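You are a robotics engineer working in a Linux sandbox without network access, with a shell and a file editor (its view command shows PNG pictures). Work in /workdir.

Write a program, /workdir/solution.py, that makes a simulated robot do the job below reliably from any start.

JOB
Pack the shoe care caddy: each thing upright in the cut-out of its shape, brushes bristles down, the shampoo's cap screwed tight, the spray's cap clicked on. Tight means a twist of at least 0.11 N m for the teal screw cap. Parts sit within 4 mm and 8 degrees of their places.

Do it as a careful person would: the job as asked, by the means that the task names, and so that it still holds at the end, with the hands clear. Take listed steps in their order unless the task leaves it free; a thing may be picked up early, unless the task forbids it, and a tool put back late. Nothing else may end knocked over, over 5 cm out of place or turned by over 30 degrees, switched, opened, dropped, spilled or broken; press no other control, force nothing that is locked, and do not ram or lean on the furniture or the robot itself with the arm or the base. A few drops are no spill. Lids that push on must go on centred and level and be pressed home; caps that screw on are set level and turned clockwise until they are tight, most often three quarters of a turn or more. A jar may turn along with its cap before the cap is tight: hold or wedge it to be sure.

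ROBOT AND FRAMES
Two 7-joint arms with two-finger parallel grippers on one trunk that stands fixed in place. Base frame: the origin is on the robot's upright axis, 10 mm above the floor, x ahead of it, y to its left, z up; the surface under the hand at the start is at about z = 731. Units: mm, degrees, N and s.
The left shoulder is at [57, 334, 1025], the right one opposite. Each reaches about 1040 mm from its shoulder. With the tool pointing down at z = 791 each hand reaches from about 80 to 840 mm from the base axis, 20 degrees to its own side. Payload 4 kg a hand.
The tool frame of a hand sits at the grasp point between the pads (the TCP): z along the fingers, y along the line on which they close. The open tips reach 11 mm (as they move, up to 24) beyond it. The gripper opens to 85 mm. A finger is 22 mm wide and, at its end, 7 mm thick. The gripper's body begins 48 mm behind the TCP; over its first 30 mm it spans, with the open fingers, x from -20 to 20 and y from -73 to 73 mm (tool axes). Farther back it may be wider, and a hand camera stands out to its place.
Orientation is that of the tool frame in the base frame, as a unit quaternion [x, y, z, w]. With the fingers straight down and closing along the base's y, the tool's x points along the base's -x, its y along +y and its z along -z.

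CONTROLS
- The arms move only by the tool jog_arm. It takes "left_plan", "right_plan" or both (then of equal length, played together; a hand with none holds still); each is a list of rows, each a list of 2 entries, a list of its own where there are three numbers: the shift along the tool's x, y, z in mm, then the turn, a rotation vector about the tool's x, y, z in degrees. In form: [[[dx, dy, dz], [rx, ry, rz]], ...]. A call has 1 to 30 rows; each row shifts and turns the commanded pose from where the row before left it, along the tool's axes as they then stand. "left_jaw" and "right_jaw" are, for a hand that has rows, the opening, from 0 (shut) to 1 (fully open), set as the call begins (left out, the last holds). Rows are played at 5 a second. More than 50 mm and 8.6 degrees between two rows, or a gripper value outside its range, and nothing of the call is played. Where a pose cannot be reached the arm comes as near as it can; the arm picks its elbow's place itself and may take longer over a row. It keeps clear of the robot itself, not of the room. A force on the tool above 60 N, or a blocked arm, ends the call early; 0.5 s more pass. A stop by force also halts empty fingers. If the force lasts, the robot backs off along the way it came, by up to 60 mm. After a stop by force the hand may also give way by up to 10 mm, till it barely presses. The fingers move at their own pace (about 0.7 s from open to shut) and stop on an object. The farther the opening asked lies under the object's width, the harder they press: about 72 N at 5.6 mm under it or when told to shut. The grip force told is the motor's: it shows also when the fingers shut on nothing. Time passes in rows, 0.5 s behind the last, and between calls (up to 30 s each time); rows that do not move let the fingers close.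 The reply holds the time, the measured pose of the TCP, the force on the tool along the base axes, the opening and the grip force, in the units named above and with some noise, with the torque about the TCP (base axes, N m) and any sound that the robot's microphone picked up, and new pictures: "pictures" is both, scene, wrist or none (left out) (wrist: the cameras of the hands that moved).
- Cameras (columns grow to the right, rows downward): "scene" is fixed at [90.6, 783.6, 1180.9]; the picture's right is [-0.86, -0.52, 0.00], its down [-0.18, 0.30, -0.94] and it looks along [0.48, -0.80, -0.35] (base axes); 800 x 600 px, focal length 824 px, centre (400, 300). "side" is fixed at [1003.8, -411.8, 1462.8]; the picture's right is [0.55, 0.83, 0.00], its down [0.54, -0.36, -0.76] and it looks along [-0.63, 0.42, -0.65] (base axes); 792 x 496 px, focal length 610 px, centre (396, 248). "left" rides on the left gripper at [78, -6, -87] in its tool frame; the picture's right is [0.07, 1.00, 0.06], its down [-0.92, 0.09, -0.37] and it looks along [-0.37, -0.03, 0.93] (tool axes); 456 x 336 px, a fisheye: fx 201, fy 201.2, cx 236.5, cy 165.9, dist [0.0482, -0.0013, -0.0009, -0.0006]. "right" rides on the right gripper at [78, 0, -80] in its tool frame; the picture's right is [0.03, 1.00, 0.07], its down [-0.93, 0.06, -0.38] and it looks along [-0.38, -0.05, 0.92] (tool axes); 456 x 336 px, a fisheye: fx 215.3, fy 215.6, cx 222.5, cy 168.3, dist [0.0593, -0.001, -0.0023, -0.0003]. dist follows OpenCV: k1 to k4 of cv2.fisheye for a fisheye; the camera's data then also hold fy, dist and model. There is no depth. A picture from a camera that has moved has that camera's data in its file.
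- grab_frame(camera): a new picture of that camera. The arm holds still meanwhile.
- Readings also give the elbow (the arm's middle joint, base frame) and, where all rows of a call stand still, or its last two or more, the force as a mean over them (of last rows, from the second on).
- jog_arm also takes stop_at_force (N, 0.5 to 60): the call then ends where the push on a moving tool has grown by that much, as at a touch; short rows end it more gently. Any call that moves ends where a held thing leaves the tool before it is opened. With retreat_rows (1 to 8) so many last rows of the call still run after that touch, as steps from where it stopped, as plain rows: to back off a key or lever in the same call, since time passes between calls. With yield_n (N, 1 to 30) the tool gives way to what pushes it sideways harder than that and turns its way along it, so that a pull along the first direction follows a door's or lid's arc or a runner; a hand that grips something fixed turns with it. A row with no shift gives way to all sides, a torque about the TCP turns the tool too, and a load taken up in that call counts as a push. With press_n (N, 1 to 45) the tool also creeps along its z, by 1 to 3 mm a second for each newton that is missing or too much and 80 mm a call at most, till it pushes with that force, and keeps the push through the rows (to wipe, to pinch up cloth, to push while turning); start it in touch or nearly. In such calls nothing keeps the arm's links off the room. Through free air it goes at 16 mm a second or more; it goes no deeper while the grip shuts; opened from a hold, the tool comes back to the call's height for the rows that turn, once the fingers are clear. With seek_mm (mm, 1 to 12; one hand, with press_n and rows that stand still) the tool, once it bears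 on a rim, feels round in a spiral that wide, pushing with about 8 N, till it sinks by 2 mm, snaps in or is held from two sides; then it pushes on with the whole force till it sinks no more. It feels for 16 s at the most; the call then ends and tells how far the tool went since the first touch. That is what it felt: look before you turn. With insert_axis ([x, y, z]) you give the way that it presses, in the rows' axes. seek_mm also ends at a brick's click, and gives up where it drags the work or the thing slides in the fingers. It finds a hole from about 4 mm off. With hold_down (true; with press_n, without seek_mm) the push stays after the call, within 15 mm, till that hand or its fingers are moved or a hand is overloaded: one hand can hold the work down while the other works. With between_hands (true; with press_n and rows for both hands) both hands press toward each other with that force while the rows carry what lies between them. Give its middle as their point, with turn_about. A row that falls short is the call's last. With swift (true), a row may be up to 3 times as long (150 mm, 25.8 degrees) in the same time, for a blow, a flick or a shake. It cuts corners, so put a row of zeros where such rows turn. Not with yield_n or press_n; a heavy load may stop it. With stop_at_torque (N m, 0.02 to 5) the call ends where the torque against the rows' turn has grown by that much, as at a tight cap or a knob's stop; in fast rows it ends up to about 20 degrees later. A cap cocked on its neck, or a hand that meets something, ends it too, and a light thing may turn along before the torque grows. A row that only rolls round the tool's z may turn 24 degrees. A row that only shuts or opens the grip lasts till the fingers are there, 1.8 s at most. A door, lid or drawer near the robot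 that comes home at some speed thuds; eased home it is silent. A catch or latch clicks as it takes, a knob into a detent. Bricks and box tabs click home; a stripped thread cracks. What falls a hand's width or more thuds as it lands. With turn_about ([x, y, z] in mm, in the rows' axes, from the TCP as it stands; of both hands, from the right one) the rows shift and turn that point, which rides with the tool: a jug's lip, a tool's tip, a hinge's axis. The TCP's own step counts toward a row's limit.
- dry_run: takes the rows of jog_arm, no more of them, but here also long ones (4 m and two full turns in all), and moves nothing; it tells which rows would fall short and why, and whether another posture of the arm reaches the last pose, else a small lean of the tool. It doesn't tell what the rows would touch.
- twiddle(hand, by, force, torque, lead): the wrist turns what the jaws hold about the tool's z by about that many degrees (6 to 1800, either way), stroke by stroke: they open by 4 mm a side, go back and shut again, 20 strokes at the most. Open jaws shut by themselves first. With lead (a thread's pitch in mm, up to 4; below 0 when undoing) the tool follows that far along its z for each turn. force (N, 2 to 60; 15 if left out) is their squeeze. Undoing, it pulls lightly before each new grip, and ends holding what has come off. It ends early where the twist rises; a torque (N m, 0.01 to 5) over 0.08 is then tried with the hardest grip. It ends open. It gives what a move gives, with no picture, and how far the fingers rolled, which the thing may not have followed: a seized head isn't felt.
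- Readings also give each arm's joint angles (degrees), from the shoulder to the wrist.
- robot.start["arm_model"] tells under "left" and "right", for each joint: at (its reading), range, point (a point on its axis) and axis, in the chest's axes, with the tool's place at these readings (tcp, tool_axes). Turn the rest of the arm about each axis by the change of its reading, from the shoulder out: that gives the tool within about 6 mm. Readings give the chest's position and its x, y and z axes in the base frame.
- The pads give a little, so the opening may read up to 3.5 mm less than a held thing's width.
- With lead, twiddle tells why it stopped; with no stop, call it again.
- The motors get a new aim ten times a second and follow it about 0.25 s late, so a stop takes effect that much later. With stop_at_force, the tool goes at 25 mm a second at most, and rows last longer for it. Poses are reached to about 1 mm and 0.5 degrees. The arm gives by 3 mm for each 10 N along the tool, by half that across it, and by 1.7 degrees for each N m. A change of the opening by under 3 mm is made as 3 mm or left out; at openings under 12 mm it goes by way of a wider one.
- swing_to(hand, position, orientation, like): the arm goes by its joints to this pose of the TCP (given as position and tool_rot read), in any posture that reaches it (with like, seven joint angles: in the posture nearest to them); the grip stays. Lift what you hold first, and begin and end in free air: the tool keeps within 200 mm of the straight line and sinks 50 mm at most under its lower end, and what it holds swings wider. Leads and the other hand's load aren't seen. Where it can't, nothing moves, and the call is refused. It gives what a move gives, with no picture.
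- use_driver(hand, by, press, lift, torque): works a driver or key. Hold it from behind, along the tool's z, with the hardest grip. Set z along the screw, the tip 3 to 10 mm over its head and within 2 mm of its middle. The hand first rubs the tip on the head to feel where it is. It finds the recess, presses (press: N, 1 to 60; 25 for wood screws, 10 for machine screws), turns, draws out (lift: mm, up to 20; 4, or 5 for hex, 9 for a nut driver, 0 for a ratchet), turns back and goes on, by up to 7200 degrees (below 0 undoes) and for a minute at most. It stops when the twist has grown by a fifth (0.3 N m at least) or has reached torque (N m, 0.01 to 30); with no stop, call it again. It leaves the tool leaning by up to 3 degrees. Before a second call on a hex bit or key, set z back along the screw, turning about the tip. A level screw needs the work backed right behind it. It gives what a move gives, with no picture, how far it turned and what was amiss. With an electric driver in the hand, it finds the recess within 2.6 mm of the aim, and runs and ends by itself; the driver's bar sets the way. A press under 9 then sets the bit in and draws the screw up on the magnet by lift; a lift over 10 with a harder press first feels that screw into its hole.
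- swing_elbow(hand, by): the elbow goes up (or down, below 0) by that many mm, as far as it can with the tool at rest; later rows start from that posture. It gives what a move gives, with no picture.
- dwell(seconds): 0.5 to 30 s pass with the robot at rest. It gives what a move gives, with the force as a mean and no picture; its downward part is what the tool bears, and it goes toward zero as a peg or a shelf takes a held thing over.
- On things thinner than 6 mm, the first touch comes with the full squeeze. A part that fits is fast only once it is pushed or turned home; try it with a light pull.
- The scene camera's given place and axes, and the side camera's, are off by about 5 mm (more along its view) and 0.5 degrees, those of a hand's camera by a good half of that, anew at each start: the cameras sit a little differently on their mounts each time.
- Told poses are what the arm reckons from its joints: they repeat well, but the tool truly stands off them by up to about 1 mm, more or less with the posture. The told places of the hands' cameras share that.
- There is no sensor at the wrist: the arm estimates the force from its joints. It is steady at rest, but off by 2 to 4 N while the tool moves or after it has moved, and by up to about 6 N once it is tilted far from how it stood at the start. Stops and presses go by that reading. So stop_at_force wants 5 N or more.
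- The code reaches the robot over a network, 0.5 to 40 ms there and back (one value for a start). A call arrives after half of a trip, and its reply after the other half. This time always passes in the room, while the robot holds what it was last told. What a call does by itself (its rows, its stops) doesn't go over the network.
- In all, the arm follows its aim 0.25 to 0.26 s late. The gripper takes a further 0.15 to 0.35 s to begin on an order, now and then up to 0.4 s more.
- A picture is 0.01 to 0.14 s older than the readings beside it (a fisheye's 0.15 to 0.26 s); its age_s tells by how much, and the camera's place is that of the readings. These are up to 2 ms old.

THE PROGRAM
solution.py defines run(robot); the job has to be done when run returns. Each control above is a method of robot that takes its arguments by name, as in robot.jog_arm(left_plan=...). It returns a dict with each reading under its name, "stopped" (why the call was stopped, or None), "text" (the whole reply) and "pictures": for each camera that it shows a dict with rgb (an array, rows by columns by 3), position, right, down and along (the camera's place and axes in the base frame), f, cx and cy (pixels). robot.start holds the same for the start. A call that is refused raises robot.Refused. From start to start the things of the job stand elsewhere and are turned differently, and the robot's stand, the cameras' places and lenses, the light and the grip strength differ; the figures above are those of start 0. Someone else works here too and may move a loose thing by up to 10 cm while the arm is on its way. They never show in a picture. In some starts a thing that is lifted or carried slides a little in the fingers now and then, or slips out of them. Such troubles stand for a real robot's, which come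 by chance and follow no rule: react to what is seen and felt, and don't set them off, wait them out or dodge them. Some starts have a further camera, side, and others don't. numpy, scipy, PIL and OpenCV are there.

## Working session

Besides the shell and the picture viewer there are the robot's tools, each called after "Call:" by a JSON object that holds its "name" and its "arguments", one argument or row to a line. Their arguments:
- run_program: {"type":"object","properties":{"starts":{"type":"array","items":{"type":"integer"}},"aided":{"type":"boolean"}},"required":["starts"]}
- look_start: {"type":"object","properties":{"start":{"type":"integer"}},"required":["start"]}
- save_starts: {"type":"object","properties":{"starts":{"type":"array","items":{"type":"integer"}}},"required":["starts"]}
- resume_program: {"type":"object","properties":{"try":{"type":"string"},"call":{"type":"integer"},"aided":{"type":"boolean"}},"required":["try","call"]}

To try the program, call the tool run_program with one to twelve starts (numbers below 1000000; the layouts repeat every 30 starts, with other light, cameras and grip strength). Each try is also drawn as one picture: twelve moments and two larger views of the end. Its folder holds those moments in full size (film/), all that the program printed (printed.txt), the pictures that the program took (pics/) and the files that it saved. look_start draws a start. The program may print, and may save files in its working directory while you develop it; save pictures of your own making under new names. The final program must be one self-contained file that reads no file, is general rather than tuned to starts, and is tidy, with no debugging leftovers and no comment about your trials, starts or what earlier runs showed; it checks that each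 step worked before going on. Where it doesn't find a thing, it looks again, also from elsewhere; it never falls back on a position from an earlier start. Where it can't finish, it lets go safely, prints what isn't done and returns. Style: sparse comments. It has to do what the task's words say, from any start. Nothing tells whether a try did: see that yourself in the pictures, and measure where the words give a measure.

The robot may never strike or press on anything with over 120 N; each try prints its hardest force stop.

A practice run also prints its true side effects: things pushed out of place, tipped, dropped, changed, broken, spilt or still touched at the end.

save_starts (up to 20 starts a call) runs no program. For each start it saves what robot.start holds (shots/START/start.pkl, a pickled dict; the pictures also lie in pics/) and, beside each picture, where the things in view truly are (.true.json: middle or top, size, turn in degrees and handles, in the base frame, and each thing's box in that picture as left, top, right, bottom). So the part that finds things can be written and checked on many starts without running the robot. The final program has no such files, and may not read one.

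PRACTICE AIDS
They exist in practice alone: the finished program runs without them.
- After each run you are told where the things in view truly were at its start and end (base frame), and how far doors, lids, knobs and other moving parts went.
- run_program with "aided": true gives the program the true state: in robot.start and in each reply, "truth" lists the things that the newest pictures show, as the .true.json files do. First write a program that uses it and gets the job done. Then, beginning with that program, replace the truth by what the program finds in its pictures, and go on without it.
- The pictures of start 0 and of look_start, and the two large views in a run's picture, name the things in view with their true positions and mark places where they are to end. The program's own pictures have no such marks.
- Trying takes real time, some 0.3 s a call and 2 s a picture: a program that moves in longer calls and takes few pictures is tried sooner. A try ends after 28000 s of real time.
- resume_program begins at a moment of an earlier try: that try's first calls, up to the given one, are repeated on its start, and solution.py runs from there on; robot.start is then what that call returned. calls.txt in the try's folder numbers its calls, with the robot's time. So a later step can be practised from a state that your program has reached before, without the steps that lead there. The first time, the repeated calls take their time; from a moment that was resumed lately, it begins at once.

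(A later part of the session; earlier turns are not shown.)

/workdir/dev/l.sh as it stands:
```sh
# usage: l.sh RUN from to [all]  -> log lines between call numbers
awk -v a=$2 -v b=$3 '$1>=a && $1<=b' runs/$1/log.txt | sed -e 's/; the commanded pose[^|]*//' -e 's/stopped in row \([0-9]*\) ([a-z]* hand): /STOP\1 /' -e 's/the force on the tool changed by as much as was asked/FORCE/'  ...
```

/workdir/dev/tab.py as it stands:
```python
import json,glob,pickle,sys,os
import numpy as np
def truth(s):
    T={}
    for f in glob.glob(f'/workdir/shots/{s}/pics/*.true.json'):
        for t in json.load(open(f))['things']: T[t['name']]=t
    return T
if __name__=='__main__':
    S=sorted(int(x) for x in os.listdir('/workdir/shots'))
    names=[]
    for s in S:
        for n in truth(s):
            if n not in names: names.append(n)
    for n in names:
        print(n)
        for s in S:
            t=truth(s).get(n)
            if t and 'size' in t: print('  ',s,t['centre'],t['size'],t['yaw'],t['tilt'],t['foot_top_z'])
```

```bash
cd /workdir && cat dev/m3_vision.py; cat dev/offline.py dev/t_plan.py
```

```text
# ---------------------------------------------------------------- pictures

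def told_pose(picture):
    axes = np.array([picture['right'], picture['down'], picture['along']]).T
    return Pose(np.array(picture['position'], float), Rotation.from_matrix(axes).as_matrix())


class Camera:
    """A hand camera, with its true seat on the bracket (fix) and the colour that it gives grey foam."""

    def __init__(self, mount):
        self.mount = mount
        self.fix = Pose(np.zeros(3), np.eye(3))
        self.grey = np.full(3, 0.5, np.float32)


class View:
    def __init__(self, camera, picture, tool, opening):
        self.camera, self.picture, self.tool, self.opening = camera, picture, tool, opening
        self.told = told_pose(picture)
        self.offset = np.zeros(3)

    @property
    def pose(self):
        return self.told @ self.camera.fix + self.offset

    @cached_property
    def rgb(self):
        return self.picture['rgb'].astype(np.float32) / 255

    @cached_property
    def light(self):
        return cv2.GaussianBlur(self.rgb ** 2.2, (0, 0), 0.5)

    @cached_property
    def tone(self):
        """Red against green, yellow against blue and brightness, freed of the camera's colour cast."""
        r, g, b = cv2.split(cv2.GaussianBlur(self.rgb, (0, 0), 0.7) / self.camera.grey)
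        total = r + g + b
        return cv2.merge([(r - g) / (total + 0.3), ((r + g) / 2 - b) / (total + 0.3), total / 3])

    @cached_property
    def open_view(self):
        """1 where the picture shows the room, 0 on the fingers and outside the lens."""
        mask = np.zeros(self.rgb.shape[:2], np.float32)
        cv2.fillConvexPoly(mask, self.project(self.pose(at_height(circle(1.7), 1))).astype(np.int32), 1)
        for box in finger_boxes(self.opening):
            corners = self.project(self.tool(box_points(*box, 15)))
            cv2.fillConvexPoly(mask, cv2.convexHull(corners.round().astype(np.int32)), 0)
        return cv2.erode(mask, np.ones((7, 7)), borderValue=0)

    def project(self, points):
        lens, local = self.picture, self.pose.inverse(points)
        radius = np.hypot(local[..., 0], local[..., 1]) + 1e-9
        angle = np.arctan2(radius, local[..., 2])
        gain = angle * np.polyval([*lens['dist'][::-1], 1], np.minimum(angle, 1.3) ** 2) / radius
        return local[..., :2] * gain[..., None] * [lens['f'], lens['fy']] + [lens['cx'], lens['cy']]

    def sees(self, points, others=()):
        seen = sample(self.open_view, self.project(points)) > 0.5
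        for other in others:
            seen &= ~other.hides(self.pose.p, points)
        return seen

    def profiles(self, points, across, reach):
        """Pixels on short lines across edges, their offsets in px, and the mm that a pixel spans."""
        pixels = self.project(points)
        step = self.project(points + across) - pixels
        offsets = np.arange(-reach - 2, reach + 2.1, 0.5)
        return pixels[:, None] + unit(step)[:, None] * offsets[:, None], offsets, 1 / norm(step)


def sample(image, pixels):
    flat = pixels.reshape(-1, 2).astype(np.float32)
    padded = np.concatenate([flat, np.zeros((256 - len(flat) % 256, 2), np.float32)])
    values = cv2.remap(image, padded.reshape(-1, 256, 2), None, cv2.INTER_LINEAR)
    return values.reshape(-1, *image.shape[2:])[:len(flat)].reshape(pixels.shape[:-1] + image.shape[2:])


def ramp(value, zero, one):
    return np.clip((value - zero) / (one - zero), 0, 1)


def likeness(tone, colour):
    hue, tolerance, begins, sure, ends, least, most = np.moveaxis(COLOUR_TABLE[colour], -1, 0)
    chroma = (tone[..., 0] + 1j * tone[..., 1]) * np.exp(-1j * np.radians(hue))
    width = 0.004 + np.maximum(np.abs(chroma.real), 0.02) * np.tan(np.radians(tolerance))
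    return (ramp(chroma.real, begins, sure) * ramp(chroma.real, ends * 1.3, ends) * ramp(np.abs(chroma.imag), 2 * width, width)
            * ramp(tone[..., 2], least - 0.1, least) * ramp(tone[..., 2], most * 1.6, most))


def slope(profiles):
    return 2 * ndimage.gaussian_filter1d(profiles, 1.2, axis=1, order=1, mode='nearest')


def best_peak(strength, merit, offsets):
    """For each profile, the offset and the merit of the best among the peaks of strength."""
    left, middle, right = strength[:, 3:-5], strength[:, 4:-4], strength[:, 5:-3]
    merit = np.where((middle > left) & (middle >= right), merit[:, 4:-4], 0)
    best = np.arange(len(merit)), merit.argmax(1)
    shift = (right - left)[best] / np.maximum(2 * middle - left - right, 1e-9)[best] / 4
    return offsets[4:-4][best[1]] + np.clip(shift, -0.25, 0.25), np.maximum(merit[best], 0)


def rigid_rows(points, across, about):
    """How far points move along `across` for a shift in mm and a turn in degrees."""
    return np.c_[across, np.radians(np.cross(points - about, across))]


def robust_step(rows, misses, weights, spreads, prior, prior_miss):
    """Least squares step that discounts misses far beyond their spread."""
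    step = np.zeros(rows.shape[1])
    for loosen in (3, 2, 1, 1):
        trust = weights / spreads ** 2 / (1 + ((rows @ step - misses) / spreads / loosen) ** 2) ** 1.5
        step = np.linalg.solve(rows.T * trust @ rows + prior.T @ prior, rows.T * trust @ misses + prior.T @ prior_miss)
    return step


class Plan:
    """A level grid on which pictures are laid flat, to look for outlines in them."""

    def __init__(self, frame, cells, size):
        axes = [(np.arange(count) - count // 2) * size for count in cells]
        self.size, self.grid = size, np.stack(np.meshgrid(*axes, indexing='ij'), -1)
        self.points = frame(at_height(self.grid, 0))

    def edges(self, view, image, contrast):
        """The direction in which the image rises, as complex numbers of length up to 1."""
        flat = sample(image, view.project(self.points))
        rise = [ndimage.gaussian_filter(flat, 1.0, order=order) for order in ((1, 0), (0, 1))]
        rise = (rise[0] + 1j * rise[1]) * view.sees(self.points)
        return rise / np.hypot(np.abs(rise), contrast)

    def mean_edges(self, views, contrast):
        total = sum(self.edges(view, np.log(view.rgb.mean(2) + 0.03), contrast) for view in views)
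        return total / np.maximum(sum(view.sees(self.points) for view in views), 1)

    def match(self, edges, outlines, yaws, scales=(1.0,)):
        """Score, place, yaw and scale at which the edges best point to the right of the outlines."""
        spectrum, found = fft.fft2(edges.astype(np.complex64)), []
        points, normals = map(np.concatenate, zip(*[rim_points(outline, self.size / 2) for outline in outlines]))
        for yaw, scale in product(yaws, scales):
            R, kernel = rz(yaw)[:2, :2], np.zeros(edges.shape, np.complex64)
            np.add.at(kernel, tuple(np.round(R @ points.T * scale / self.size).astype(int)), normals @ R.T @ [1, 1j])
            score = fft.ifft2(spectrum * fft.fft2(kernel).conj()).real / len(points)
            found.append((score.max(), self.grid.reshape(-1, 2)[score.argmax()], yaw, scale))
        return max(found, key=lambda entry: entry[0])


# ---------------------------------------------------------------- caddy

def redness(view):
    return (view.rgb[..., 0] - view.rgb[..., 2]) / (view.rgb.sum(2) + 0.15)


def sight_caddy(view, height, scales):
    """The foam in its wooden rim as one picture shows it, taken to lie at that height."""
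    frame = Pose(at_height(view.tool.p, height), np.eye(3))
    plan = Plan(frame, (256, 256), 4.0)
    outlines = [grown(CADDY_FOAM, -2), grown(CADDY_RIM, 4)[::-1]]
    score, place, yaw, scale = plan.match(plan.edges(view, redness(view), 0.015), outlines, range(0, 180, 3), scales)
    return score, frame(at_height(place, 0)), yaw, scale


class Caddy:
    """The pose is that of the middle of the foam's top; cut-outs are nominal (x, y, play, yaw) in it."""

    def __init__(self, pose, scale):
        self.pose, self.scale, self.cutouts = pose, scale, {}

    @property
    def foot(self):
        return self.pose.p[2] - FOAM_TOP * self.scale

    def seat(self, name):
        x, y, _, yaw = self.cutouts[name]
        return self.pose @ Pose(np.array([x, y, CUT_FLOOR - FOAM_TOP]) * self.scale, rz(yaw))

    def hides(self, eye, points):
        """Whether the way from the eye to these points passes down through the caddy's top."""
        eye, points = self.pose.inverse(eye), self.pose.inverse(points)
        through = eye + (points - eye) * (eye[2] / np.maximum(eye[2] - points[:, 2:], 1e-9))
        return (points[:, 2] < 0) & (np.abs(through[:, :2]) < CADDY_RIM[0] * self.scale).all(1)

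    def find_cutouts(self, views):
        plan = Plan(Pose(self.pose.p, self.pose.R * self.scale), (256, 168), 1.0)
        edges, scores = plan.mean_edges(views, 0.02), []
        for name in sorted(KINDS.keys() - HOSTS.keys()):
            kind = KINDS[name]
            score, place, yaw, _ = plan.match(edges, [grown(kind.outline, CUT_PLAY)], range(0, kind.symmetry or 1, 15))
            self.cutouts[name] = np.array([*place, CUT_PLAY, yaw])
            scores.append(score)
        return min(scores)

    def balance(self, views):
        """Takes each camera's idea of grey from the foam."""
        points = self.pose(at_height(rim_points(grown(CADDY_FOAM, -7), 5.0)[0], 0) * self.scale)
        for camera in {view.camera for view in views}:
            pixels = [sample(view.rgb, view.project(points[view.sees(points)])) for view in views if view.camera is camera]
            camera.grey = np.median(np.concatenate(pixels), axis=0)

    def trace(self, view, name, reach, others):
        """Where the picture shows the edge of a cut-out, or (name None) of the foam."""
        if name is None:
            points, normals = rim_points(CADDY_FOAM, 5.0)
            frame, tint = self.pose, np.array([0.5, -0.5, -1.0], np.float32)
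        else:
            points, normals = rim_points(grown(KINDS[name].outline, self.cutouts[name][2]), 3.0)
            frame, tint = self.seat(name), np.full(3, 1 / 3, np.float32)
        points = at_height(frame(at_height(points, 0) * self.scale), self.pose.p[2])
        normals = at_height(normals, 0) @ frame.R.T
        if name is None:
            points[dot(normals, points - view.pose.p) < 0, 2] += (RIM_TOP - FOAM_TOP) * self.scale
        across = unit(np.cross(np.cross(normals, UP), points - view.pose.p))
        pixels, offsets, span = view.profiles(points, across, reach)
        light = sample(view.light, pixels)
        strength = slope(light @ tint)
        offset, merit = best_peak(strength, strength / (light.mean((1, 2))[:, None] + 0.003), offsets)
        weights = np.clip(merit / 0.25 - 0.15, 0, 1) * view.sees(points, others)
        return points, across, offset * span, weights, span

    def refit(self, views, reaches, others, filled):
        """Fits the pose alone; gives the share of the edges that bear it out."""
        for reach in reaches:
            found = [self.trace(view, name, reach, others) for view in views for name in [None, *self.cutouts]
                     if name not in filled]
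            points, across, misses, weights, span = map(np.concatenate, zip(*found))
            rows = rigid_rows(points, across, self.pose.p)[:, [0, 1, 2, 5]]
            step = robust_step(rows, misses, weights, span * max(0.3, reach / 5), np.eye(4), np.zeros(4))
            self.pose = Pose(self.pose.p + step[:3], rz(step[3]) @ self.pose.R)
        return weights[np.abs(misses) < 0.5 * span + 0.2].sum() / max(weights.sum(), 40)

    def calibrate(self, views, reaches):
        """Fits the caddy, its cut-outs and the seats of the cameras to the pictures together."""
        cameras = list(dict.fromkeys(view.camera for view in views))
        sizes = {'caddy': 5, **dict.fromkeys(self.cutouts, 3), **dict.fromkeys(cameras, 6), **dict.fromkeys(views, 3)}
        ends = np.cumsum(list(sizes.values()))
        part = {key: slice(end - size, end) for (key, size), end in zip(sizes.items(), ends)}
        for reach in reaches:
            found = []
            for view, name in product(views, [None, *self.cutouts]):
                points, across, misses, weights, span = self.trace(view, name, reach, ())
                rows = np.zeros((len(points), ends[-1]))
                rows[:, :4] = rigid_rows(points, across, self.pose.p)[:, [0, 1, 2, 5]]
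                rows[:, 4] = dot(across, points - self.pose.p) / 100
                if name:
                    rows[:, part[name]] = np.c_[across @ self.pose.R[:, :2], norm(across[:, :2])] * self.scale
                rows[:, part[view.camera]] = -rigid_rows(view.pose.inverse(points), across @ view.pose.R, 0)
                rows[:, part[view]] = -across
                found.append((rows, misses, weights, span * max(0.3, reach / 5)))
            stiffness, strayed = np.full(ends[-1], 0.05), np.zeros(ends[-1])
            for camera in cameras:
                stiffness[part[camera]] = [1, 1, 0.5, 10, 10, 10]
                strayed[part[camera]] = [*camera.fix.p, *turn_of(camera.fix.R)]
            for view in views:
                stiffness[part[view]], strayed[part[view]] = 10, view.offset
            rows, misses, weights, spreads = map(np.concatenate, zip(*found))
            step = robust_step(rows, misses, weights, spreads, np.diag(stiffness), -stiffness * strayed)
            self.pose = Pose(self.pose.p + step[:3], rz(step[3]) @ self.pose.R)
            self.scale *= 1 + step[4] / 100
            for name, cutout in self.cutouts.items():
                cutout[:3] += step[part[name]]
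            for camera in cameras:
                camera.fix = camera.fix @ Pose(step[part[camera]][:3], turn(step[part[camera]][3:]))
            for view in views:
                view.offset = view.offset + step[part[view]]
        return weights[np.abs(misses) < 2 * spreads].sum() / max(weights.sum(), 100)
from replay import *
from tab import truth
class FakeRobot:
    def __init__(s,st): s.start=pickle.load(open(f'shots/{st}/start.pkl','rb'))
CUT={'shampoo':(-92,52,1,0),'spray can':(-18,52,1,0),'whitener stick':(42,52,1,0),'lace packet':(100,52,1,0),'oval brush':(-78,0,1,0),'eraser':(14,-4,1,0),'sole brush':(-60,-54,1,0),'wax tin':(92,-38,1,0)}
def scene_of(layout):
    f=[g for g in glob.glob('dev/scenes/*.pkl') if int(os.path.basename(g)[:-4])%30==layout]
    sc=Scene.__new__(Scene)
    if f:
        d=pickle.load(open(f[0],'rb')); sc.caddy=Caddy(Pose(*d['cad'][:2]),d['cad'][2]); sc.caddy.cutouts=d['cad'][3]
        sc.board=Pose(*d['board'][:2]); sc.board_half=d['board'][2]; sc.clutter=d['clutter']
        sc.things={n:Thing(n,sc.scale,Pose(*v)) for n,v in d['things'].items()}
    else:
        T=truth(layout); c=T['shoe care caddy']; b=T['care kit work board']; s=(c['size'][0]+c['size'][1])/470; z=c['foot_top_z'][0]
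        sc.caddy=Caddy(Pose(np.r_[c['centre'][:2],z+26*s],rz(c['yaw'])),s); sc.caddy.cutouts={k:np.array(v,float) for k,v in CUT.items()}
        sc.board=Pose(np.r_[b['centre'][:2],z],rz(b['yaw'])); sc.board_half=np.array(b['size'][:2])/2; sc.clutter=np.zeros((0,3))
        sc.things={n:Thing(n,s,true_pose(T,n)[0]) for n in KINDS if TN[n] in T}
    return sc,Rig(FakeRobot(layout))
from offline import *
ORDER=list(KINDS)
for L in eval(sys.argv[1]):
    sc,rig=scene_of(L); out=[]; t=time.time()
    for name in ORDER:
        if name not in sc.things: continue
        goal=sc.caddy.seat(name) if name not in CAPPED else sc.caddy.seat(CAPPED[name][0])+UP*CAPPED[name][1]*sc.scale
        txt=name[-5:]
        for k in range(4):
            m=Planner(sc,rig.arms,name,[goal]).choose(sc.things[name].pose)
            if not np.isfinite(m.cost): txt+=' NONE'; sc.things[name].pose=goal; break
            l=lambda P:angle_between((P@m.grasp.pose).R[:,2],-UP)
            txt+=' %s%.1f'%(m.arm.side[0],m.cost)+('(%.0f/%.0f)'%(l(m.start),l(m.end)) if l(m.start)+l(m.end)>1 else '')
            sc.things[name].pose=m.end
            if norm(m.end.p-goal.p)<1: break
        out.append(txt)
    print(L,'%.0fs'%(time.time()-t),' | '.join(out),flush=True)
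```

```bash
cd /workdir && grep -n "=== screw cap" runs/013_start0/log.txt | head; grep -n "twist" runs/013_start0/log.txt | head -12 | cut -c1-150
```

```text
452: 331  653.2 > advance === screw cap
487: 355  689.4 > advance === screw cap
577: 428  845.1 > advance === screw cap
663: 497  928.8 > advance === screw cap
750: 567 1009.5 > advance === screw cap
836: 636 1090.3 > advance === screw cap
922: 705 1170.4 > advance === screw cap
1125: 854 1388.9 > advance === screw cap
1212: 924 1473.0 > advance === screw cap
513: 374  725.0 # twist -0.010000000000000009 None
521: 381  749.1 # twist 0.009999999999999995 None
528: 387  765.4 # twist 0.0 stopped in row 15 (left hand): the torque grew by the amount asked; the commanded pose is now the measured one
536: 394  785.6 # twist 0.0 stopped in row 29 (left hand): the torque grew by the amount asked; the commanded pose is now the measured one
544: 401  810.4 # twist -0.01 stopped in row 20 (left hand): the torque grew by the amount asked; the commanded pose is now the measured one
551: 407  821.3 # twist 0.0 stopped in row 4 (left hand): the torque grew by the amount asked; the commanded pose is now the measured one
558: 413  828.2 # twist 0.0 stopped in row 2 (left hand): the torque grew by the amount asked; the commanded pose is now the measured one
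565: 419  835.4 # twist -0.010000000000000002 stopped in row 2 (left hand): the torque grew by the amount asked; the commanded pose is now the measure
572: 425  842.4 # twist 0.0 stopped in row 3 (left hand): the torque grew by the amount asked; the commanded pose is now the measured one
602: 446  869.2 # twist 0.0 stopped in row 3 (left hand): the torque grew by the amount asked; the commanded pose is now the measured one
609: 452  876.4 # twist 0.0 stopped in row 3 (left hand): the torque grew by the amount asked; the commanded pose is now the measured one
616: 458  883.6 # twist -0.009999999999999995 stopped in row 3 (left hand): the torque grew by the amount asked; the commanded pose is now the measure
```

```bash
cd /workdir && ls dev/ runs/ | head -100 | tr '\n' ' '; cat dev/tail_noise.py; cat runs/014*/printed.txt | head -80
```

```text
dev/: ba0.pkl ba0.py base0.py build.py cam0.py colours.pkl exp2.py f.sh l.sh m1_motion.py m2_shapes.py m3_vision.py m4_things.py m5_plan.py m6_task.py mont.py motion.py offline.py replay.py scenes sol.py t_cal.py t_col.py t_col2.py t_ends.py t_find.py t_odd.py t_over.py t_plan.py t_relief.py t_scene.py t_sight.py t_sizes.py t_tune.py tab.py tail_log.py tail_noise.py tail_rec.py  runs/: 003_start19 004_start0 005_start20 006_start0 007_start0 007_start28 008_start14 008_start30 009_start16 009_start19 010_start100 010_start101 010_start107 010_start109 010_start110 010_start113 010_start116 010_start119 010_start19 010_start91 010_start96 010_start98 011_start19 012_start100 012_start101 012_start107 012_start109 012_start110 012_start113 012_start116 012_start119 012_start91 012_start96 012_start98 013_start0 014_start0 
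np.set_printoptions(suppress=True, precision=2, linewidth=220)
def run(robot):
    rig = Rig(robot); a = rig.arms[0]; out = []
    a.travel(Pose(np.array([550, 150, 950.]), rz(100) @ DOWN), 900)
    def series(tag, rows, n=8, **o):
        P = []
        for i in range(n):
            rig.call('jog_arm', left_plan=rows(i), **o) if rows else rig.call('dwell', seconds=1.0)
            P.append(np.r_[a.pose.p - [550, 150, 950], a.read('torque')[2]])
        out.append(tag + '\n' + str(np.array(P).T))
    series('still1', lambda i: [STILL])
    series('dwell', None, 5)
    series('still5', lambda i: [STILL] * 5)
    series('z 0.3', lambda i: [[[0, 0, 0.3], [0, 0, 0]]], 12)
    series('z 2.5', lambda i: [[[0, 0, 2.5], [0, 0, 0]]], 12)
    series('z 2.5 force', lambda i: [[[0, 0, 2.5], [0, 0, 0]]], 12, stop_at_force=6)
    series('z +-10', lambda i: [[[0, 0, 2.5 * (-1) ** i], [0, 0, 0]]] * 4, 12)
    series('z +-10 rest', lambda i: [[[0, 0, 2.5 * (-1) ** i], [0, 0, 0]]] * 4 + [STILL] * 3, 12)
    series('still1', lambda i: [STILL])
    series('turn .5', lambda i: [[[0, 0, 0], [0, 0, .5]], STILL, STILL], 16)
    series('turn 2', lambda i: [[[0, 0, 0], [0, 0, 2]], STILL, STILL], 16)
    open('log.txt', 'w').write('\n'.join(out))
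```

```bash
cd /workdir && sh dev/l.sh 013_start0 345 427 all | cut -c1-230; cat runs/014_start0/log.txt | tail -32
```

```text
 345 676.6 . jog_a l 1 {stop_at_force: 7} [415.9 -35.3 771.7] yaw 29.9 [-0. 0.] F [-1.6 -2.2 1.5] T [ 0.35 -0.22 0.06] w 39.5 0.1 
 346 678.6 . jog_a l 2 {left_jaw: 0.22} [415. -36. 771.7] yaw 29.9 [-0. 0.] F [-2. -2.1 1.8] T [ 0.34 -0.32 0.03] w 27.0 70.2 
 347 678.6 < see_hold 0.81 vs pose [-0.16 0.13 -0.02] [ 0. -0.5 0. ] vs seems [-0.16 0.13 -0.02] [ 0. -0.5 0. ] err [-0.4 -0.7 -1.1] tilt 0 yaw 0.0
 348 680.0 . swing l 0 {by: 18.74} [415. -35.7 771.7] yaw 29.9 [-0. 0.] F [-0.7 -1.7 1.9] T [ 0.27 -0.11 0.19] w 27.0 70.3 
 349 682.5 . jog_a l 10 {} [570. 123.7 901.7] yaw 29.5 [ 0. -0.] F [-0.6 -0.3 1.9] T [-0.04 -0.1 0.04] w 26.2 70.0 
 350 682.5 < see_hold 0.71 vs pose [-0.06 0.17 0.35] [ 0. -0.6 0. ] vs seems [0.1 0.04 0.37] [ 0. -0.1 0. ] err [-0.3 -0.9 -1.1] tilt 0 yaw 0.0
 350 682.5 < refit 0.99 n 1 [541.01 18.78 769.8 ] yaw 104.37
 351 683.4 . jog_a l 1 {} [568.8 122.7 901.9] yaw 29.5 [-0. -0.] F [-1.7 0. 1.8] T [-0.05 -0.22 0.01] w 26.2 69.1 
 352 684.1 . jog_a l 1 {} [568.8 123.5 900.7] yaw 29.4 [0. 0.] F [-2.5 -1.2 0.6] T [ 0.22 -0.26 -0.04] w 26.2 69.3 
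 353 686.8 ! jog_a l 14 {stop_at_force: 6} [569. 123.6 880.3] yaw 29.4 [-0. 0.] F [-2.8 -0.4 2.8] T [ 0.09 -0.29 0.17] w 26.2 69.4 STOP11 FORCE
 353 686.8 < lower screw cap gap 5.7
 353 686.8 < insert True gap 5.7
 354 688.3 . jog_a l 2 {left_jaw: 0.47} [569.1 123.6 880.3] yaw 29.4 [-0. 0.] F [-2.5 -0.5 2.5] T [ 0.09 -0.24 0.17] w 39.9 0.0 
 355 689.4 . jog_a l 3 {} [568.7 123.7 935. ] yaw 29.4 [-0. 0.] F [-2.6 -0.9 2.1] T [ 0.18 -0.43 0.13] w 39.9 0.1 
 355 689.4 > advance === screw cap
 356 693.5 . jog_a l 15 {left_jaw: 1.0} [587. 238. 937.3] yaw 89.9 [-21. 21.] F [-1.9 -0.8 0.6] T [ 0.27 -0.36 0.04] w 85.1 0.0 
 358 695.6 . jog_a l 6 {left_jaw: 1.0} [466.9 183.7 931.9] yaw 89.9 [-15. 0.] F [-2.7 -0.9 2. ] T [ 0.27 -0.41 0.27] w 85.1 0.1 
 360 698.3 . jog_a l 11 {left_jaw: 1.0} [555.8 130.4 977.2] yaw 119.7 [11. 11.] F [-1.5 0.6 0.9] T [-0.13 -0.17 0.14] w 85.1 0.0 
 361 698.3 < refit 1.00 n 3 [541.52 19.13 769.69] yaw 104.34
 361 698.3 < examine screw cap at [569.1 124.4 860.1] tilt 0 sc 0.76 | err [ 0.1 -0.6 -0.9] tilt 0 yaw 0.0 belief 0.65 goal miss [0.8 1.1 5.4]
 361 698.3 > reach_for left cost 2.5 w 25.9 grasp [ 0. 0. 28.] lean 0/0 end [569. 124. 851.]
 362 703.0 . jog_a l 17 {left_jaw: 0.47} [568.9 123.9 939.9] yaw -149.7 [-0. -0.] F [ 0. -1.3 2.4] T [ 0.25 -0.04 0.16] w 39.5 0.1 
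 363 703.0 < track screw cap at [569.1 124.3 860.1] tilt 0 sc 0.76 | err [ 0.1 -0.7 -0.9] tilt 0 yaw 0.0
 364 703.9 . jog_a l 2 {} [569.6 124.6 898.5] yaw -149.9 [ 0. -0.] F [-0.7 0.1 2. ] T [-0.01 -0.14 -0.01] w 39.5 0.0 
 365 703.9 < track screw cap at [569.1 124.2 860.2] tilt 0 sc 0.76 | err [ 0.1 -0.8 -0.8] tilt 0 yaw 0.0
 366 705.5 . jog_a l 5 {stop_at_force: 7} [568.4 124.3 879.5] yaw -149.9 [ 0. -0.] F [-1.7 -1.6 1.9] T [ 0.21 -0.21 0.23] w 39.5 0.0 
 367 705.5 < track screw cap at [569.1 124. 860.3] tilt 0 sc 0.76 | err [ 0.1 -1. -0.7] tilt 0 yaw 0.0
 368 706.2 . jog_a l 1 {stop_at_force: 7} [568.5 124.3 879.9] yaw -149.9 [-0. -0.] F [-1.5 -1.8 1.8] T [ 0.24 -0.2 0.23] w 39.5 0.1 
 369 708.2 . jog_a l 2 {left_jaw: 0.22} [568.6 124.2 880. ] yaw -149.9 [ 0. -0.] F [-1.6 -1.9 2. ] T [ 0.24 -0.21 0.23] w 26.2 70.0 
 370 714.8 . jog_a l 30 {press_n: 6, stop_at_torque: 0.25} [569.5 124.7 879.2] yaw 120.0 [-0. -0.] F [-1.5 0.2 5.2] T [ 0.09 -0.31 0.08] w 26.2 70.4 
 371 721.3 . jog_a l 30 {press_n: 6, stop_at_torque: 0.25} [569.9 124.3 878.7] yaw 30.1 [-0. -0.] F [-1.9 -1.2 8.3] T [ 0.21 -0.35 0.09] w 26.2 70.4 
 372 722.3 . dwell l 0 {seconds: 0.5} [569.9 124.3 878.7] yaw 30.1 [-0. -0.] F [-1.9 -1. 8.3] T [ 0.19 -0.35 0.09] w 26.2 70.8 
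 373 724.0 . jog_a l 2 {left_jaw: 0.47} [570. 124.4 878.7] yaw 30.1 [-0. -0.] F [-2.2 -1.4 3. ] T [ 0.22 -0.3 0.09] w 39.9 0.1 
 374 725.0 . dwell l 0 {seconds: 0.5} [570. 124.4 878.7] yaw 30.1 [-0. -0.] F [-2.4 -1.4 2.8] T [ 0.22 -0.32 0.1 ] w 39.9 0.0 
 374 725.0 # twist -0.010000000000000009 None
 375 730.1 . jog_a l 23 {} [568.6 124.2 875.6] yaw -150.3 [-0. 0.] F [-2. -0.7 1.7] T [ 0.18 -0.24 0.08] w 39.9 0.0 
 376 732.1 . jog_a l 2 {left_jaw: 0.22} [568.6 124.2 875.8] yaw -150.5 [-0. 0.] F [-2. -0.8 1.6] T [ 0.18 -0.25 0.07] w 26.2 69.9 
 377 738.7 . jog_a l 30 {press_n: 6, stop_at_torque: 0.25} [570.2 124.9 875. ] yaw 120.4 [ 0. -0.] F [0.7 0.6 5.1] T [ 0.18 -0.04 0.09] w 26.2 70.0 
 378 745.2 . jog_a l 30 {press_n: 6, stop_at_torque: 0.25} [570.1 123.4 874.5] yaw 30.1 [ 0. -0.] F [0. 0.2 6.6] T [ 0.06 -0.07 0.05] w 26.2 70.0 
 379 746.2 . dwell l 0 {seconds: 0.5} [570.1 123.6 874.4] yaw 30.1 [ 0. -0.] F [-0.2 0.2 6.7] T [ 0.05 -0.1 0.06] w 26.2 70.0 
 380 748.1 . jog_a l 2 {left_jaw: 0.47} [570. 123.6 874.5] yaw 30.1 [ 0. -0.] F [-1.1 -0.8 2.9] T [ 0.11 -0.02 0.04] w 39.9 0.0 
 381 749.1 . dwell l 0 {seconds: 0.5} [570. 123.5 874.5] yaw 30.1 [ 0. -0.] F [-1. -0.7 2.8] T [ 0.1 -0.01 0.05] w 39.9 0.1 
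 381 749.1 # twist 0.009999999999999995 None
 382 754.3 . jog_a l 23 {} [567.8 123.6 871.7] yaw -150.0 [-0. 1.] F [-1.3 -2.2 1.7] T [ 0.23 -0.36 0. ] w 39.9 0.1 
 383 756.3 . jog_a l 2 {left_jaw: 0.22} [568.6 124.1 871.2] yaw -149.9 [-0. 1.] F [-2.1 -1.6 0.8] T [ 0.08 -0.3 0.03] w 26.2 70.0 
 384 762.1 ! jog_a l 30 {press_n: 6, stop_at_torque: 0.25} [569.3 124.4 870.5] yaw 167.0 [ 0. -0.] F [-1.1 -2.1 1.9] T [ 0.2 -0.02 0.21] w 26.2 69.6 STOP15 TORQUE
 385 763.1 . dwell l 0 {seconds: 0.5} [569.2 124.4 870.6] yaw 167.0 [ 0. -0.] F [-0.6 -1.9 1.6] T [ 0.21 -0.03 0.21] w 26.2 69.7 
 386 764.4 . jog_a l 2 {left_jaw: 0.47} [569.2 124.4 870.6] yaw 167.0 [ 0. -0.] F [-0.4 -1.6 1.7] T [ 0.21 -0.03 0.21] w 39.9 0.1 
 387 765.4 . dwell l 0 {seconds: 0.5} [569.2 124.4 870.6] yaw 167.0 [ 0. -0.] F [-0.8 -1.8 1.7] T [ 0.24 -0.09 0.21] w 39.9 0.1 
 387 765.4 # twist 0.0 STOP15 TORQUE
 388 767.1 . jog_a l 6 {} [568.9 124.1 870.8] yaw -149.9 [-0. -0.] F [-0.8 -1.3 0.6] T [ 0.18 -0.05 0.06] w 39.9 0.1 
 389 769.2 . jog_a l 2 {left_jaw: 0.22} [568.9 124. 870.8] yaw -149.9 [-0. -0.] F [-1. -1.3 0.9] T [ 0.15 -0.1 0.07] w 26.2 70.5 
 390 776.1 . jog_a l 30 {press_n: 6, stop_at_torque: 0.25} [569.5 124.9 870. ] yaw 120.1 [ 0. -0.] F [-0.9 -1.2 4.9] T [ 0.34 -0.09 0.14] w 26.2 69.6 
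 391 782.2 ! jog_a l 30 {press_n: 6, stop_at_torque: 0.25} [570.4 124.4 869.6] yaw 39.8 [ 0. -0.] F [-1. -0.4 1.9] T [ 0.16 -0.17 0.01] w 26.2 70.2 STOP29 TORQUE
 392 783.3 . dwell l 0 {seconds: 0.5} [570.6 124.3 869.6] yaw 39.8 [-0. -0.] F [-1.3 -0.2 1.8] T [ 0.12 -0.19 0. ] w 26.2 71.7 
 393 784.6 . jog_a l 2 {left_jaw: 0.47} [570.6 124.3 869.6] yaw 39.8 [-0. -0.] F [-1.1 -0.5 1.7] T [ 0.07 -0.22 0. ] w 39.9 0.1 
 394 785.6 . dwell l 0 {seconds: 0.5} [570.6 124.3 869.6] yaw 39.8 [-0. -0.] F [-1.2 -0.6 1.7] T [ 0.09 -0.24 0. ] w 39.9 0.1 
 394 785.6 # twist 0.0 STOP29 TORQUE
 395 790.5 . jog_a l 22 {} [569.6 123.9 869.9] yaw -150.2 [-0. -0.] F [-2. -2.5 2.5] T [ 0.36 -0.3 0.12] w 39.9 0.1 
 396 792.5 . jog_a l 2 {left_jaw: 0.22} [569.7 123.9 869.8] yaw -150.1 [-0. -0.] F [-1.5 -1.9 2.4] T [ 0.29 -0.21 0.13] w 25.8 69.7 
 397 800.2 . jog_a l 30 {press_n: 6, stop_at_torque: 0.25} [570.1 124.3 869.1] yaw 120.3 [-0. 0.] F [-3.6 -0.7 5.1] T [ 0.12 -0.32 -0.03] w 25.8 69.7 
 398 807.0 ! jog_a l 30 {press_n: 6, stop_at_torque: 0.25} [569.9 124.7 868.7] yaw 66.1 [ 0. -0.] F [-1.9 -0.8 2.6] T [ 0.34 -0.4 0.01] w 25.8 69.6 STOP20 TORQUE
 399 808.1 . dwell l 0 {seconds: 0.5} [569.8 124.4 868.7] yaw 66.1 [ 0. -0.] F [-2.2 -0.8 2.2] T [ 0.36 -0.4 0.01] w 25.8 70.3 
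 400 809.4 . jog_a l 2 {left_jaw: 0.47} [569.8 124.4 868.7] yaw 66.1 [ 0. -0.] F [-2.2 -1.4 2.2] T [ 0.33 -0.39 0.02] w 39.9 0.1 
 401 810.4 . dwell l 0 {seconds: 0.5} [569.8 124.4 868.7] yaw 66.1 [ 0. -0.] F [-2.3 -1.3 1.9] T [ 0.32 -0.4 0.02] w 39.9 0.0 
 401 810.4 # twist -0.01 STOP20 TORQUE
 402 814.5 . jog_a l 18 {} [568.9 123.2 868.7] yaw -150.0 [ 0. -0.] F [-1.5 -2. 0.7] T [ 0.37 -0.23 0.1 ] w 39.9 0.0 
 403 816.7 . jog_a l 2 {left_jaw: 0.22} [569.8 123.5 869.7] yaw -150.0 [ 0. -0.] F [-0.4 1. 3. ] T [ 0.01 -0.23 0.1 ] w 26.2 70.5 
 404 818.0 ! jog_a l 30 {press_n: 6, stop_at_torque: 0.25} [569.9 123.7 869.7] yaw -156.5 [ 0. -0.] F [-2.3 -0.3 1.5] T [ 0.26 -0.48 0.07] w 27.0 70.5 STOP4 TORQUE
 405 819.0 . dwell l 0 {seconds: 0.5} [569.9 123.7 869.7] yaw -156.5 [ 0. -0.] F [-2.7 -0.3 1.2] T [ 0.23 -0.46 0.06] w 27.0 70.4 
 406 820.3 . jog_a l 2 {left_jaw: 0.47} [569.9 123.7 869.7] yaw -156.5 [ 0. -0.] F [-2.6 -0.4 1.2] T [ 0.19 -0.44 0.06] w 40.3 0.0 
 407 821.3 . dwell l 0 {seconds: 0.5} [569.9 123.6 869.7] yaw -156.5 [ 0. -0.] F [-2.7 -0.5 1.2] T [ 0.21 -0.44 0.06] w 40.3 0.0 
 407 821.3 # twist 0.0 STOP4 TORQUE
 408 822.0 . jog_a l 1 {} [568.6 123.8 870. ] yaw -149.7 [ 0. -0.] F [-1.2 -1.1 1.4] T [ 0.25 -0.19 0.09] w 40.3 0.1 
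 409 824.0 . jog_a l 2 {left_jaw: 0.22} [568.6 123.8 870. ] yaw -149.7 [ 0. -0.] F [-1.2 -1.3 1.3] T [ 0.25 -0.2 0.07] w 26.2 70.3 
 410 824.9 ! jog_a l 30 {press_n: 6, stop_at_torque: 0.25} [569. 124. 869.9] yaw -150.2 [ 0. -0.] F [ 0.2 -1. 1.7] T [ 0.22 -0.09 -0.04] w 26.2 69.9 STOP2 TORQUE
 411 825.9 . dwell l 0 {seconds: 0.5} [568.9 123.9 869.9] yaw -150.2 [ 0. -0.] F [ 0.2 -0.8 1.8] T [ 0.22 -0.08 -0.04] w 26.2 70.1 
 412 827.2 . jog_a l 2 {left_jaw: 0.47} [569. 123.9 869.9] yaw -150.2 [ 0. -0.] F [ 0. -1.1 2. ] T [ 0.21 -0.08 -0.04] w 39.9 0.1 
 413 828.2 . dwell l 0 {seconds: 0.5} [569. 123.9 869.9] yaw -150.2 [ 0. -0.] F [ 0.1 -1.3 1.9] T [ 0.25 -0.06 -0.04] w 39.9 0.0 
 413 828.2 # twist 0.0 STOP2 TORQUE
 414 828.9 . jog_a l 1 {} [568.9 123.8 870. ] yaw -149.7 [ 0. -0.] F [-0.6 -0.9 1.3] T [ 0.13 -0.12 -0.08] w 39.9 0.1 
 415 830.9 . jog_a l 2 {left_jaw: 0.22} [568.9 123.9 870. ] yaw -149.7 [ 0. -0.] F [-1. -1.1 1.4] T [ 0.16 -0.16 -0.08] w 26.2 69.8 
 416 831.8 ! jog_a l 30 {press_n: 6, stop_at_torque: 0.25} [569.3 123.6 870. ] yaw -151.1 [-0. -0.] F [-1.4 -0.9 2.5] T [ 0.15 -0.29 -0.02] w 26.2 70.5 STOP2 TORQUE
 417 832.8 . dwell l 0 {seconds: 0.5} [569.2 123.6 869.9] yaw -151.1 [-0. -0.] F [-1.2 -0.7 2.2] T [ 0.15 -0.28 -0.04] w 26.2 70.6 
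 418 834.4 . jog_a l 2 {left_jaw: 0.47} [569.3 123.6 869.9] yaw -151.1 [-0. -0.] F [-1.3 -0.9 2.2] T [ 0.18 -0.28 -0.03] w 39.9 0.0 
 419 835.4 . dwell l 0 {seconds: 0.5} [569.2 123.6 869.9] yaw -151.1 [-0. -0.] F [-1.1 -0.8 2.3] T [ 0.16 -0.27 -0.03] w 39.9 0.0 
 419 835.4 # twist -0.010000000000000002 STOP2 TORQUE
 420 836.1 . jog_a l 1 {} [568.8 124.8 869.9] yaw -150.1 [-0. -0.] F [-1.9 -1.1 2.9] T [ 0.23 -0.4 -0.04] w 39.9 0.0 
 421 838.1 . jog_a l 2 {left_jaw: 0.22} [568.9 124.7 870.1] yaw -150.1 [-0. -0.] F [-1.7 -1.4 3.3] T [ 0.27 -0.38 -0.05] w 26.2 70.2 
 422 839.0 ! jog_a l 30 {press_n: 6, stop_at_torque: 0.25} [569.3 124.4 869.9] yaw -151.6 [ 0. -0.] F [-3. -0.8 2.4] T [ 0.17 -0.49 0.16] w 26.2 70.7 STOP3 TORQUE
 423 840.0 . dwell l 0 {seconds: 0.5} [569.3 124.4 869.9] yaw -151.6 [-0. -0.] F [-3.2 -0.7 2.2] T [ 0.16 -0.49 0.14] w 26.2 70.6 
 424 841.4 . jog_a l 2 {left_jaw: 0.47} [569.3 124.5 869.9] yaw -151.6 [-0. -0.] F [-3.3 -0.6 2.4] T [ 0.17 -0.49 0.15] w 39.9 0.0 
 425 842.4 . dwell l 0 {seconds: 0.5} [569.3 124.5 869.9] yaw -151.6 [-0. -0.] F [-3.1 -0.7 2.5] T [ 0.19 -0.47 0.14] w 39.9 0.0 
 425 842.4 # twist 0.0 STOP3 TORQUE
 426 843.1 . jog_a l 1 {} [568.4 123.9 869.9] yaw -150.1 [-0. -0.] F [-3.3 -1.3 0.9] T [ 0.2 -0.42 0.16] w 39.9 0.0 
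 426 843.1 ! SETBACK the screw cap did not get tight
 427 844.0 . jog_a l 2 {left_jaw: 0.47} [568.5 123.9 870.1] yaw -150.1 [-0. -0.] F [-3.4 -1.4 1.1] T [ 0.21 -0.42 0.15] w 39.9 0.0 
 [ -6.5   -8.6  -11.1  -13.1  -16.7  -18.6  -21.1  -23.5  -26.4  -28.8  -30.9  -33.7 ]
 [  0.01   0.11   0.17   0.16   0.11   0.07   0.07   0.06   0.07   0.17   0.1    0.01]]
z 2.5 force
[[  0.1    0.1    0.    -0.3   -0.4   -0.3   -0.2   -0.2   -0.4   -0.4   -0.5    0.  ]
 [  0.     0.1    0.     0.     0.1    0.    -0.2    0.1    0.    -0.1   -0.2    0.  ]
 [-36.1  -38.4  -40.8  -43.8  -46.   -48.5  -51.7  -53.7  -55.9  -58.5  -60.9  -63.2 ]
 [ -0.01   0.02   0.07   0.01   0.01  -0.03   0.02  -0.02   0.01   0.08   0.07   0.03]]
z +-10
[[ -0.3   -0.1   -0.2   -0.5   -0.4   -0.3   -0.4   -0.6   -0.4    0.1   -0.5   -0.4 ]
 [  0.1    0.     0.     0.3    0.     0.2    0.    -0.1   -0.1    0.7    0.2   -0.1 ]
 [-73.3  -63.7  -73.6  -63.4  -73.7  -63.9  -73.6  -63.6  -74.2  -63.3  -74.1  -63.9 ]
 [  0.09   0.04   0.17   0.09   0.01  -0.04   0.04   0.     0.03   0.01   0.09   0.09]]
z +-10 rest
[[ -0.4   -0.4   -0.3   -0.4   -0.4   -0.4   -0.5   -0.1    0.1   -0.3   -0.4   -0.6 ]
 [ -0.2    0.    -0.3    0.2    0.     0.2    0.2    0.1   -0.2    0.1    0.     0.3 ]
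 [-73.5  -64.1  -73.4  -63.3  -74.1  -63.5  -73.7  -64.2  -73.7  -63.3  -73.8  -63.5 ]
 [  0.07  -0.07   0.02   0.09  -0.04   0.05   0.11   0.08   0.07  -0.01   0.1    0.06]]
still1
[[ -0.7   -0.6   -0.6   -0.6   -0.6   -0.6   -0.6   -0.6 ]
 [  0.4    0.3    0.3    0.3    0.3    0.4    0.3    0.4 ]
 [-63.5  -63.5  -63.5  -63.5  -63.5  -63.5  -63.5  -63.5 ]
 [  0.06   0.06   0.06   0.06   0.06   0.06   0.06   0.06]]
turn .5
[[ -0.6   -0.7   -0.7   -0.7   -0.7   -0.7   -0.7   -0.7   -0.7   -0.4   -0.2   -0.2   -0.2   -0.2   -0.3   -0.3 ]
 [  0.4    0.4    0.4    0.4    0.4    0.4    0.5    0.5    0.5    0.4    0.2    0.2    0.2    0.2    0.2    0.2 ]
 [-63.5  -63.6  -63.6  -63.7  -63.7  -63.8  -63.8  -63.9  -63.9  -63.   -63.3  -63.3  -63.3  -63.4  -63.4  -63.4 ]
 [  0.06   0.07   0.06   0.     0.02   0.02   0.05   0.01   0.01   0.02   0.03  -0.02   0.01   0.05   0.09   0.05]]
turn 2
[[ -0.3   -0.3   -0.3   -0.2   -0.3   -0.2   -0.5   -0.6   -0.6   -0.6    0.1    0.    -0.6   -0.3   -0.3   -0.3 ]
 [  0.    -0.1   -0.1    0.    -0.1   -0.1    0.4    0.3    0.1    0.     0.4    0.4    0.2    0.4    0.4    0.3 ]
 [-63.4  -63.4  -63.4  -63.3  -63.4  -63.7  -63.4  -63.6  -63.4  -63.4  -63.3  -63.4  -63.3  -63.6  -63.4  -63.3 ]
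 [  0.14   0.08   0.09   0.01   0.03  -0.08   0.07  -0.04  -0.06  -0.14  -0.04  -0.03  -0.02   0.01  -0.05  -0.05]]
```

```bash
cd /workdir && grep -l twiddle runs/*/calls.txt; sh dev/l.sh 013_start0 36 75 all | cut -c1-210; grep -n "heard" runs/013_start0/log.txt | cut -c1-260
```

```text
runs/006_start0/calls.txt
runs/007_start0/calls.txt
runs/007_start28/calls.txt
runs/008_start14/calls.txt
runs/008_start30/calls.txt
 36 80.5 > sweep left
 37 82.4 . jog_a l 7 {left_jaw: 1.0} [569.1 147.2 988.1] yaw -179.7 [ 0. -0.] F [-1.2 -1.7 1.1] T [ 0.29 -0.16 0. ] w 85.1 0.0 
 39 84.5 . jog_a l 8 {left_jaw: 1.0} [563.5 348.2 987.3] yaw 179.8 [-0. 0.] F [-0.5 -1. 2. ] T [ 0.33 -0.06 0.02] w 85.1 0.1 
 41 88.5 . jog_a l 17 {left_jaw: 1.0} [411.4 300.6 970.1] yaw -90.2 [15. -0.] F [ 0.2 -1.4 0.2] T [ 0.35 -0.01 0. ] w 85.1 0.1 
 43 90.8 . jog_a l 9 {left_jaw: 1.0} [402.3 40. 986.7] yaw -89.8 [ 0. -0.] F [-0.8 -1.1 1.7] T [ 0.1 -0.07 0.01] w 85.1 0.1 
 45 99.0 . jog_a l 10 {left_jaw: 1.0} [467.3 300.7 918.2] yaw -89.8 [-15. -0.] F [1.1 1.1 1.4] T [ 0.04 0.27 -0.05] w 85.1 0.0 
 47 102.3 . jog_a l 14 {left_jaw: 1.0} [443.3 290.8 926.3] yaw -29.9 [-21. -21.] F [ 0.2 -1. 0.7] T [0.23 0.04 0.09] w 85.1 0.0 
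 49 108.8 . jog_a l 30 {left_jaw: 1.0} [441.2 346.7 934.9] yaw 150.7 [15. 15.] F [-0.6 -0.6 3.6] T [ 0. -0.18 -0.01] w 85.1 0.2 
 50 110.8 . jog_a l 7 {left_jaw: 1.0} [441. 356.4 927. ] yaw 120.1 [21. 21.] F [-0.2 -1.5 2.8] T [ 0.08 -0.13 -0.04] w 85.1 0.1 
 51 110.8 < examine whitener stick at [448.4 345.4 783.7] tilt 0 sc 0.66 | err [ 0.4 -0.6 0.7] tilt 0 yaw -3.1 belief 0.66 
 51 110.8 < survey scale 1.028 acket 0.86 ampoo 0.72 stick 0.66 brush 0.77 raser 0.84 x tin 0.73 brush 0.69 w cap 0.80 y can 0.56 y cap 0.79
 51 110.8 > advance === eraser
 52 115.9 . jog_a l 20 {left_jaw: 1.0} [490.4 203.6 926.3] yaw -150.1 [-21. 21.] F [-0.5 0. 2.2] T [ 0.35 -0.12 0.05] w 85.1 0.1 
 54 121.2 . jog_a l 24 {left_jaw: 1.0} [496.2 156.7 926.9] yaw -30.2 [-21. -21.] F [ 0.1 -0.5 0.8] T [ 0.11 -0.05 0.07] w 85.1 0.0 
 56 127.8 . jog_a l 30 {left_jaw: 1.0} [493.6 212.8 934.7] yaw 150.7 [15. 15.] F [-0.2 -0.5 1.1] T [ 0.12 -0.06 0.14] w 85.1 0.0 
 57 129.7 . jog_a l 7 {left_jaw: 1.0} [493.9 221.7 926.6] yaw 120.0 [21. 21.] F [-0.7 -1.7 3.5] T [ 0.14 -0.2 -0.03] w 85.1 0.0 
 58 129.7 < examine eraser at [501.2 211.9 760.9] tilt 0 sc 0.93 | err [ 0.2 -0.1 -0.1] tilt 0 yaw -0.4 belief 0.93 
 58 129.7 > reach_for left cost 0.1 w 23.9 grasp [ 0. 0. 42.] lean 0/0 end [547. -1. 756.]
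 59 132.7 . jog_a l 12 {left_jaw: 0.45} [501. 211.8 849.1] yaw 88.9 [ 0. -0.] F [-0.6 0.2 0.6] T [ 0.15 -0.05 -0.02] w 38.0 0.0 
 60 132.7 < track eraser at [501.1 211.9 760.7] tilt 0 sc 0.93 | err [ 0.1 -0.1 -0.3] tilt 0 yaw -0.5
 61 133.7 . jog_a l 2 {} [501. 211.9 808.8] yaw 88.4 [ 0. -0.] F [ 0.6 -0.1 2.8] T [0. 0.02 0.05] w 38.0 0.0 
 62 133.7 < track eraser at [501. 211.9 760.7] tilt 0 sc 0.93 | err [-0. -0.1 -0.3] tilt 0 yaw -0.6
 63 135.4 . jog_a l 6 {stop_at_force: 7} [501.5 211.8 786. ] yaw 88.5 [ 0. -0.] F [-0.8 -0.3 2. ] T [ 0.18 -0.07 -0.07] w 38.0 0.2 
 64 135.4 < track eraser at [500.9 211.9 760.9] tilt 0 sc 0.93 | err [-0.1 -0.1 -0.1] tilt 0 yaw -0.6
 65 136.2 . jog_a l 1 {stop_at_force: 7} [501.4 211.7 785.8] yaw 88.5 [ 0. -0.] F [-0.8 -0.5 2. ] T [ 0.21 -0.07 -0.06] w 38.0 0.0 
 66 138.4 . jog_a l 2 {left_jaw: 0.22} [501.4 212.3 786. ] yaw 88.4 [0. 0.] F [-0.5 -0.7 0.3] T [ 0.22 -0.05 -0.06] w 23.6 43.1 
 67 138.4 < see_hold 0.88 vs pose [-0.51 0.33 0.01] [0. 0.4 0.1] vs seems [-0.51 0.33 0.01] [0. 0.4 0.1] err [ 0.3 -1.1 -0.1] tilt 0 yaw 0.4
 68 140.6 . jog_a l 8 {} [547.8 -0.3 827. ] yaw 103.4 [-0. -0.] F [ 0. -1.1 -0.1] T [0.25 0.02 0.02] w 23.6 43.2 
 69 140.6 < see_hold 0.92 vs pose [-0.3 0.64 0.2 ] [0. 1.1 0.1] vs seems [0.2 0.31 0.19] [0. 0.6 0.1] err [-0.1 -0.7 -0.1] tilt 0 yaw 0.4
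 69 140.6 < refit 0.99 n 1 [548.25 14.6 769.98] yaw 103.33
 70 141.5 . jog_a l 1 {} [547.7 0.1 826.7] yaw 103.4 [-0. -0.] F [-0.4 -0.8 -0.1] T [ 0.2 -0.04 0.02] w 23.6 43.1 
 71 142.2 . jog_a l 1 {} [546.9 0.9 826.9] yaw 103.4 [-0. -0.] F [-0.6 -0.6 -0.1] T [0.17 0. 0.05] w 23.6 43.0 
 72 144.5 ! jog_a l 15 {stop_at_force: 6} [547.9 0. 811.3] yaw 103.4 [-0. -0.] F [-0.3 -1.5 1.2] T [ 0.27 0.04 -0.06] w 23.6 43.4 STOP9 FORCE
 72 144.5 < lower eraser gap 13.0
 73 156.8 ! jog_a l 3 {press_n: 10, seek_mm: 4} [540.4 5.9 798.5] yaw 105.5 [-0. 0.] F [-6.3 -5.4 10.5] T [0.07 0.14 0.04] w 23.6 43.4 the left tool went since the first touch: [-6.9, 5.6, 0.1] 
 73 156.8 < insert True gap 0.2
 74 158.7 . jog_a l 2 {left_jaw: 0.44} [540.5 5.9 798.5] yaw 105.5 [-0. 0.] F [ 0.4 -0.6 1. ] T [0.13 0.02 0.01] w 37.6 0.0 
 75 160.4 . jog_a l 6 {} [544.1 11.3 928.7] yaw 105.4 [-0. -0.] F [-1.6 -1. 1.2] T [ 0.25 -0.23 -0.02] w 37.6 0.1 
 75 160.4 > advance === eraser
1091: 830 1346.1 !   jog_a r 3 {'press_n': 10, 'seek_mm': 4} [588.7  50.8 882.6] yaw 104.3 [ 0. -0.] F [-1.8  1.7  2.7] T [-0.33 -0.4   0.  ] w 41.0 21.6 the right tool went since the first touch: [0.0, 0.3, -0.7] heard: snap stopped in row 3 (right hand): it 
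```

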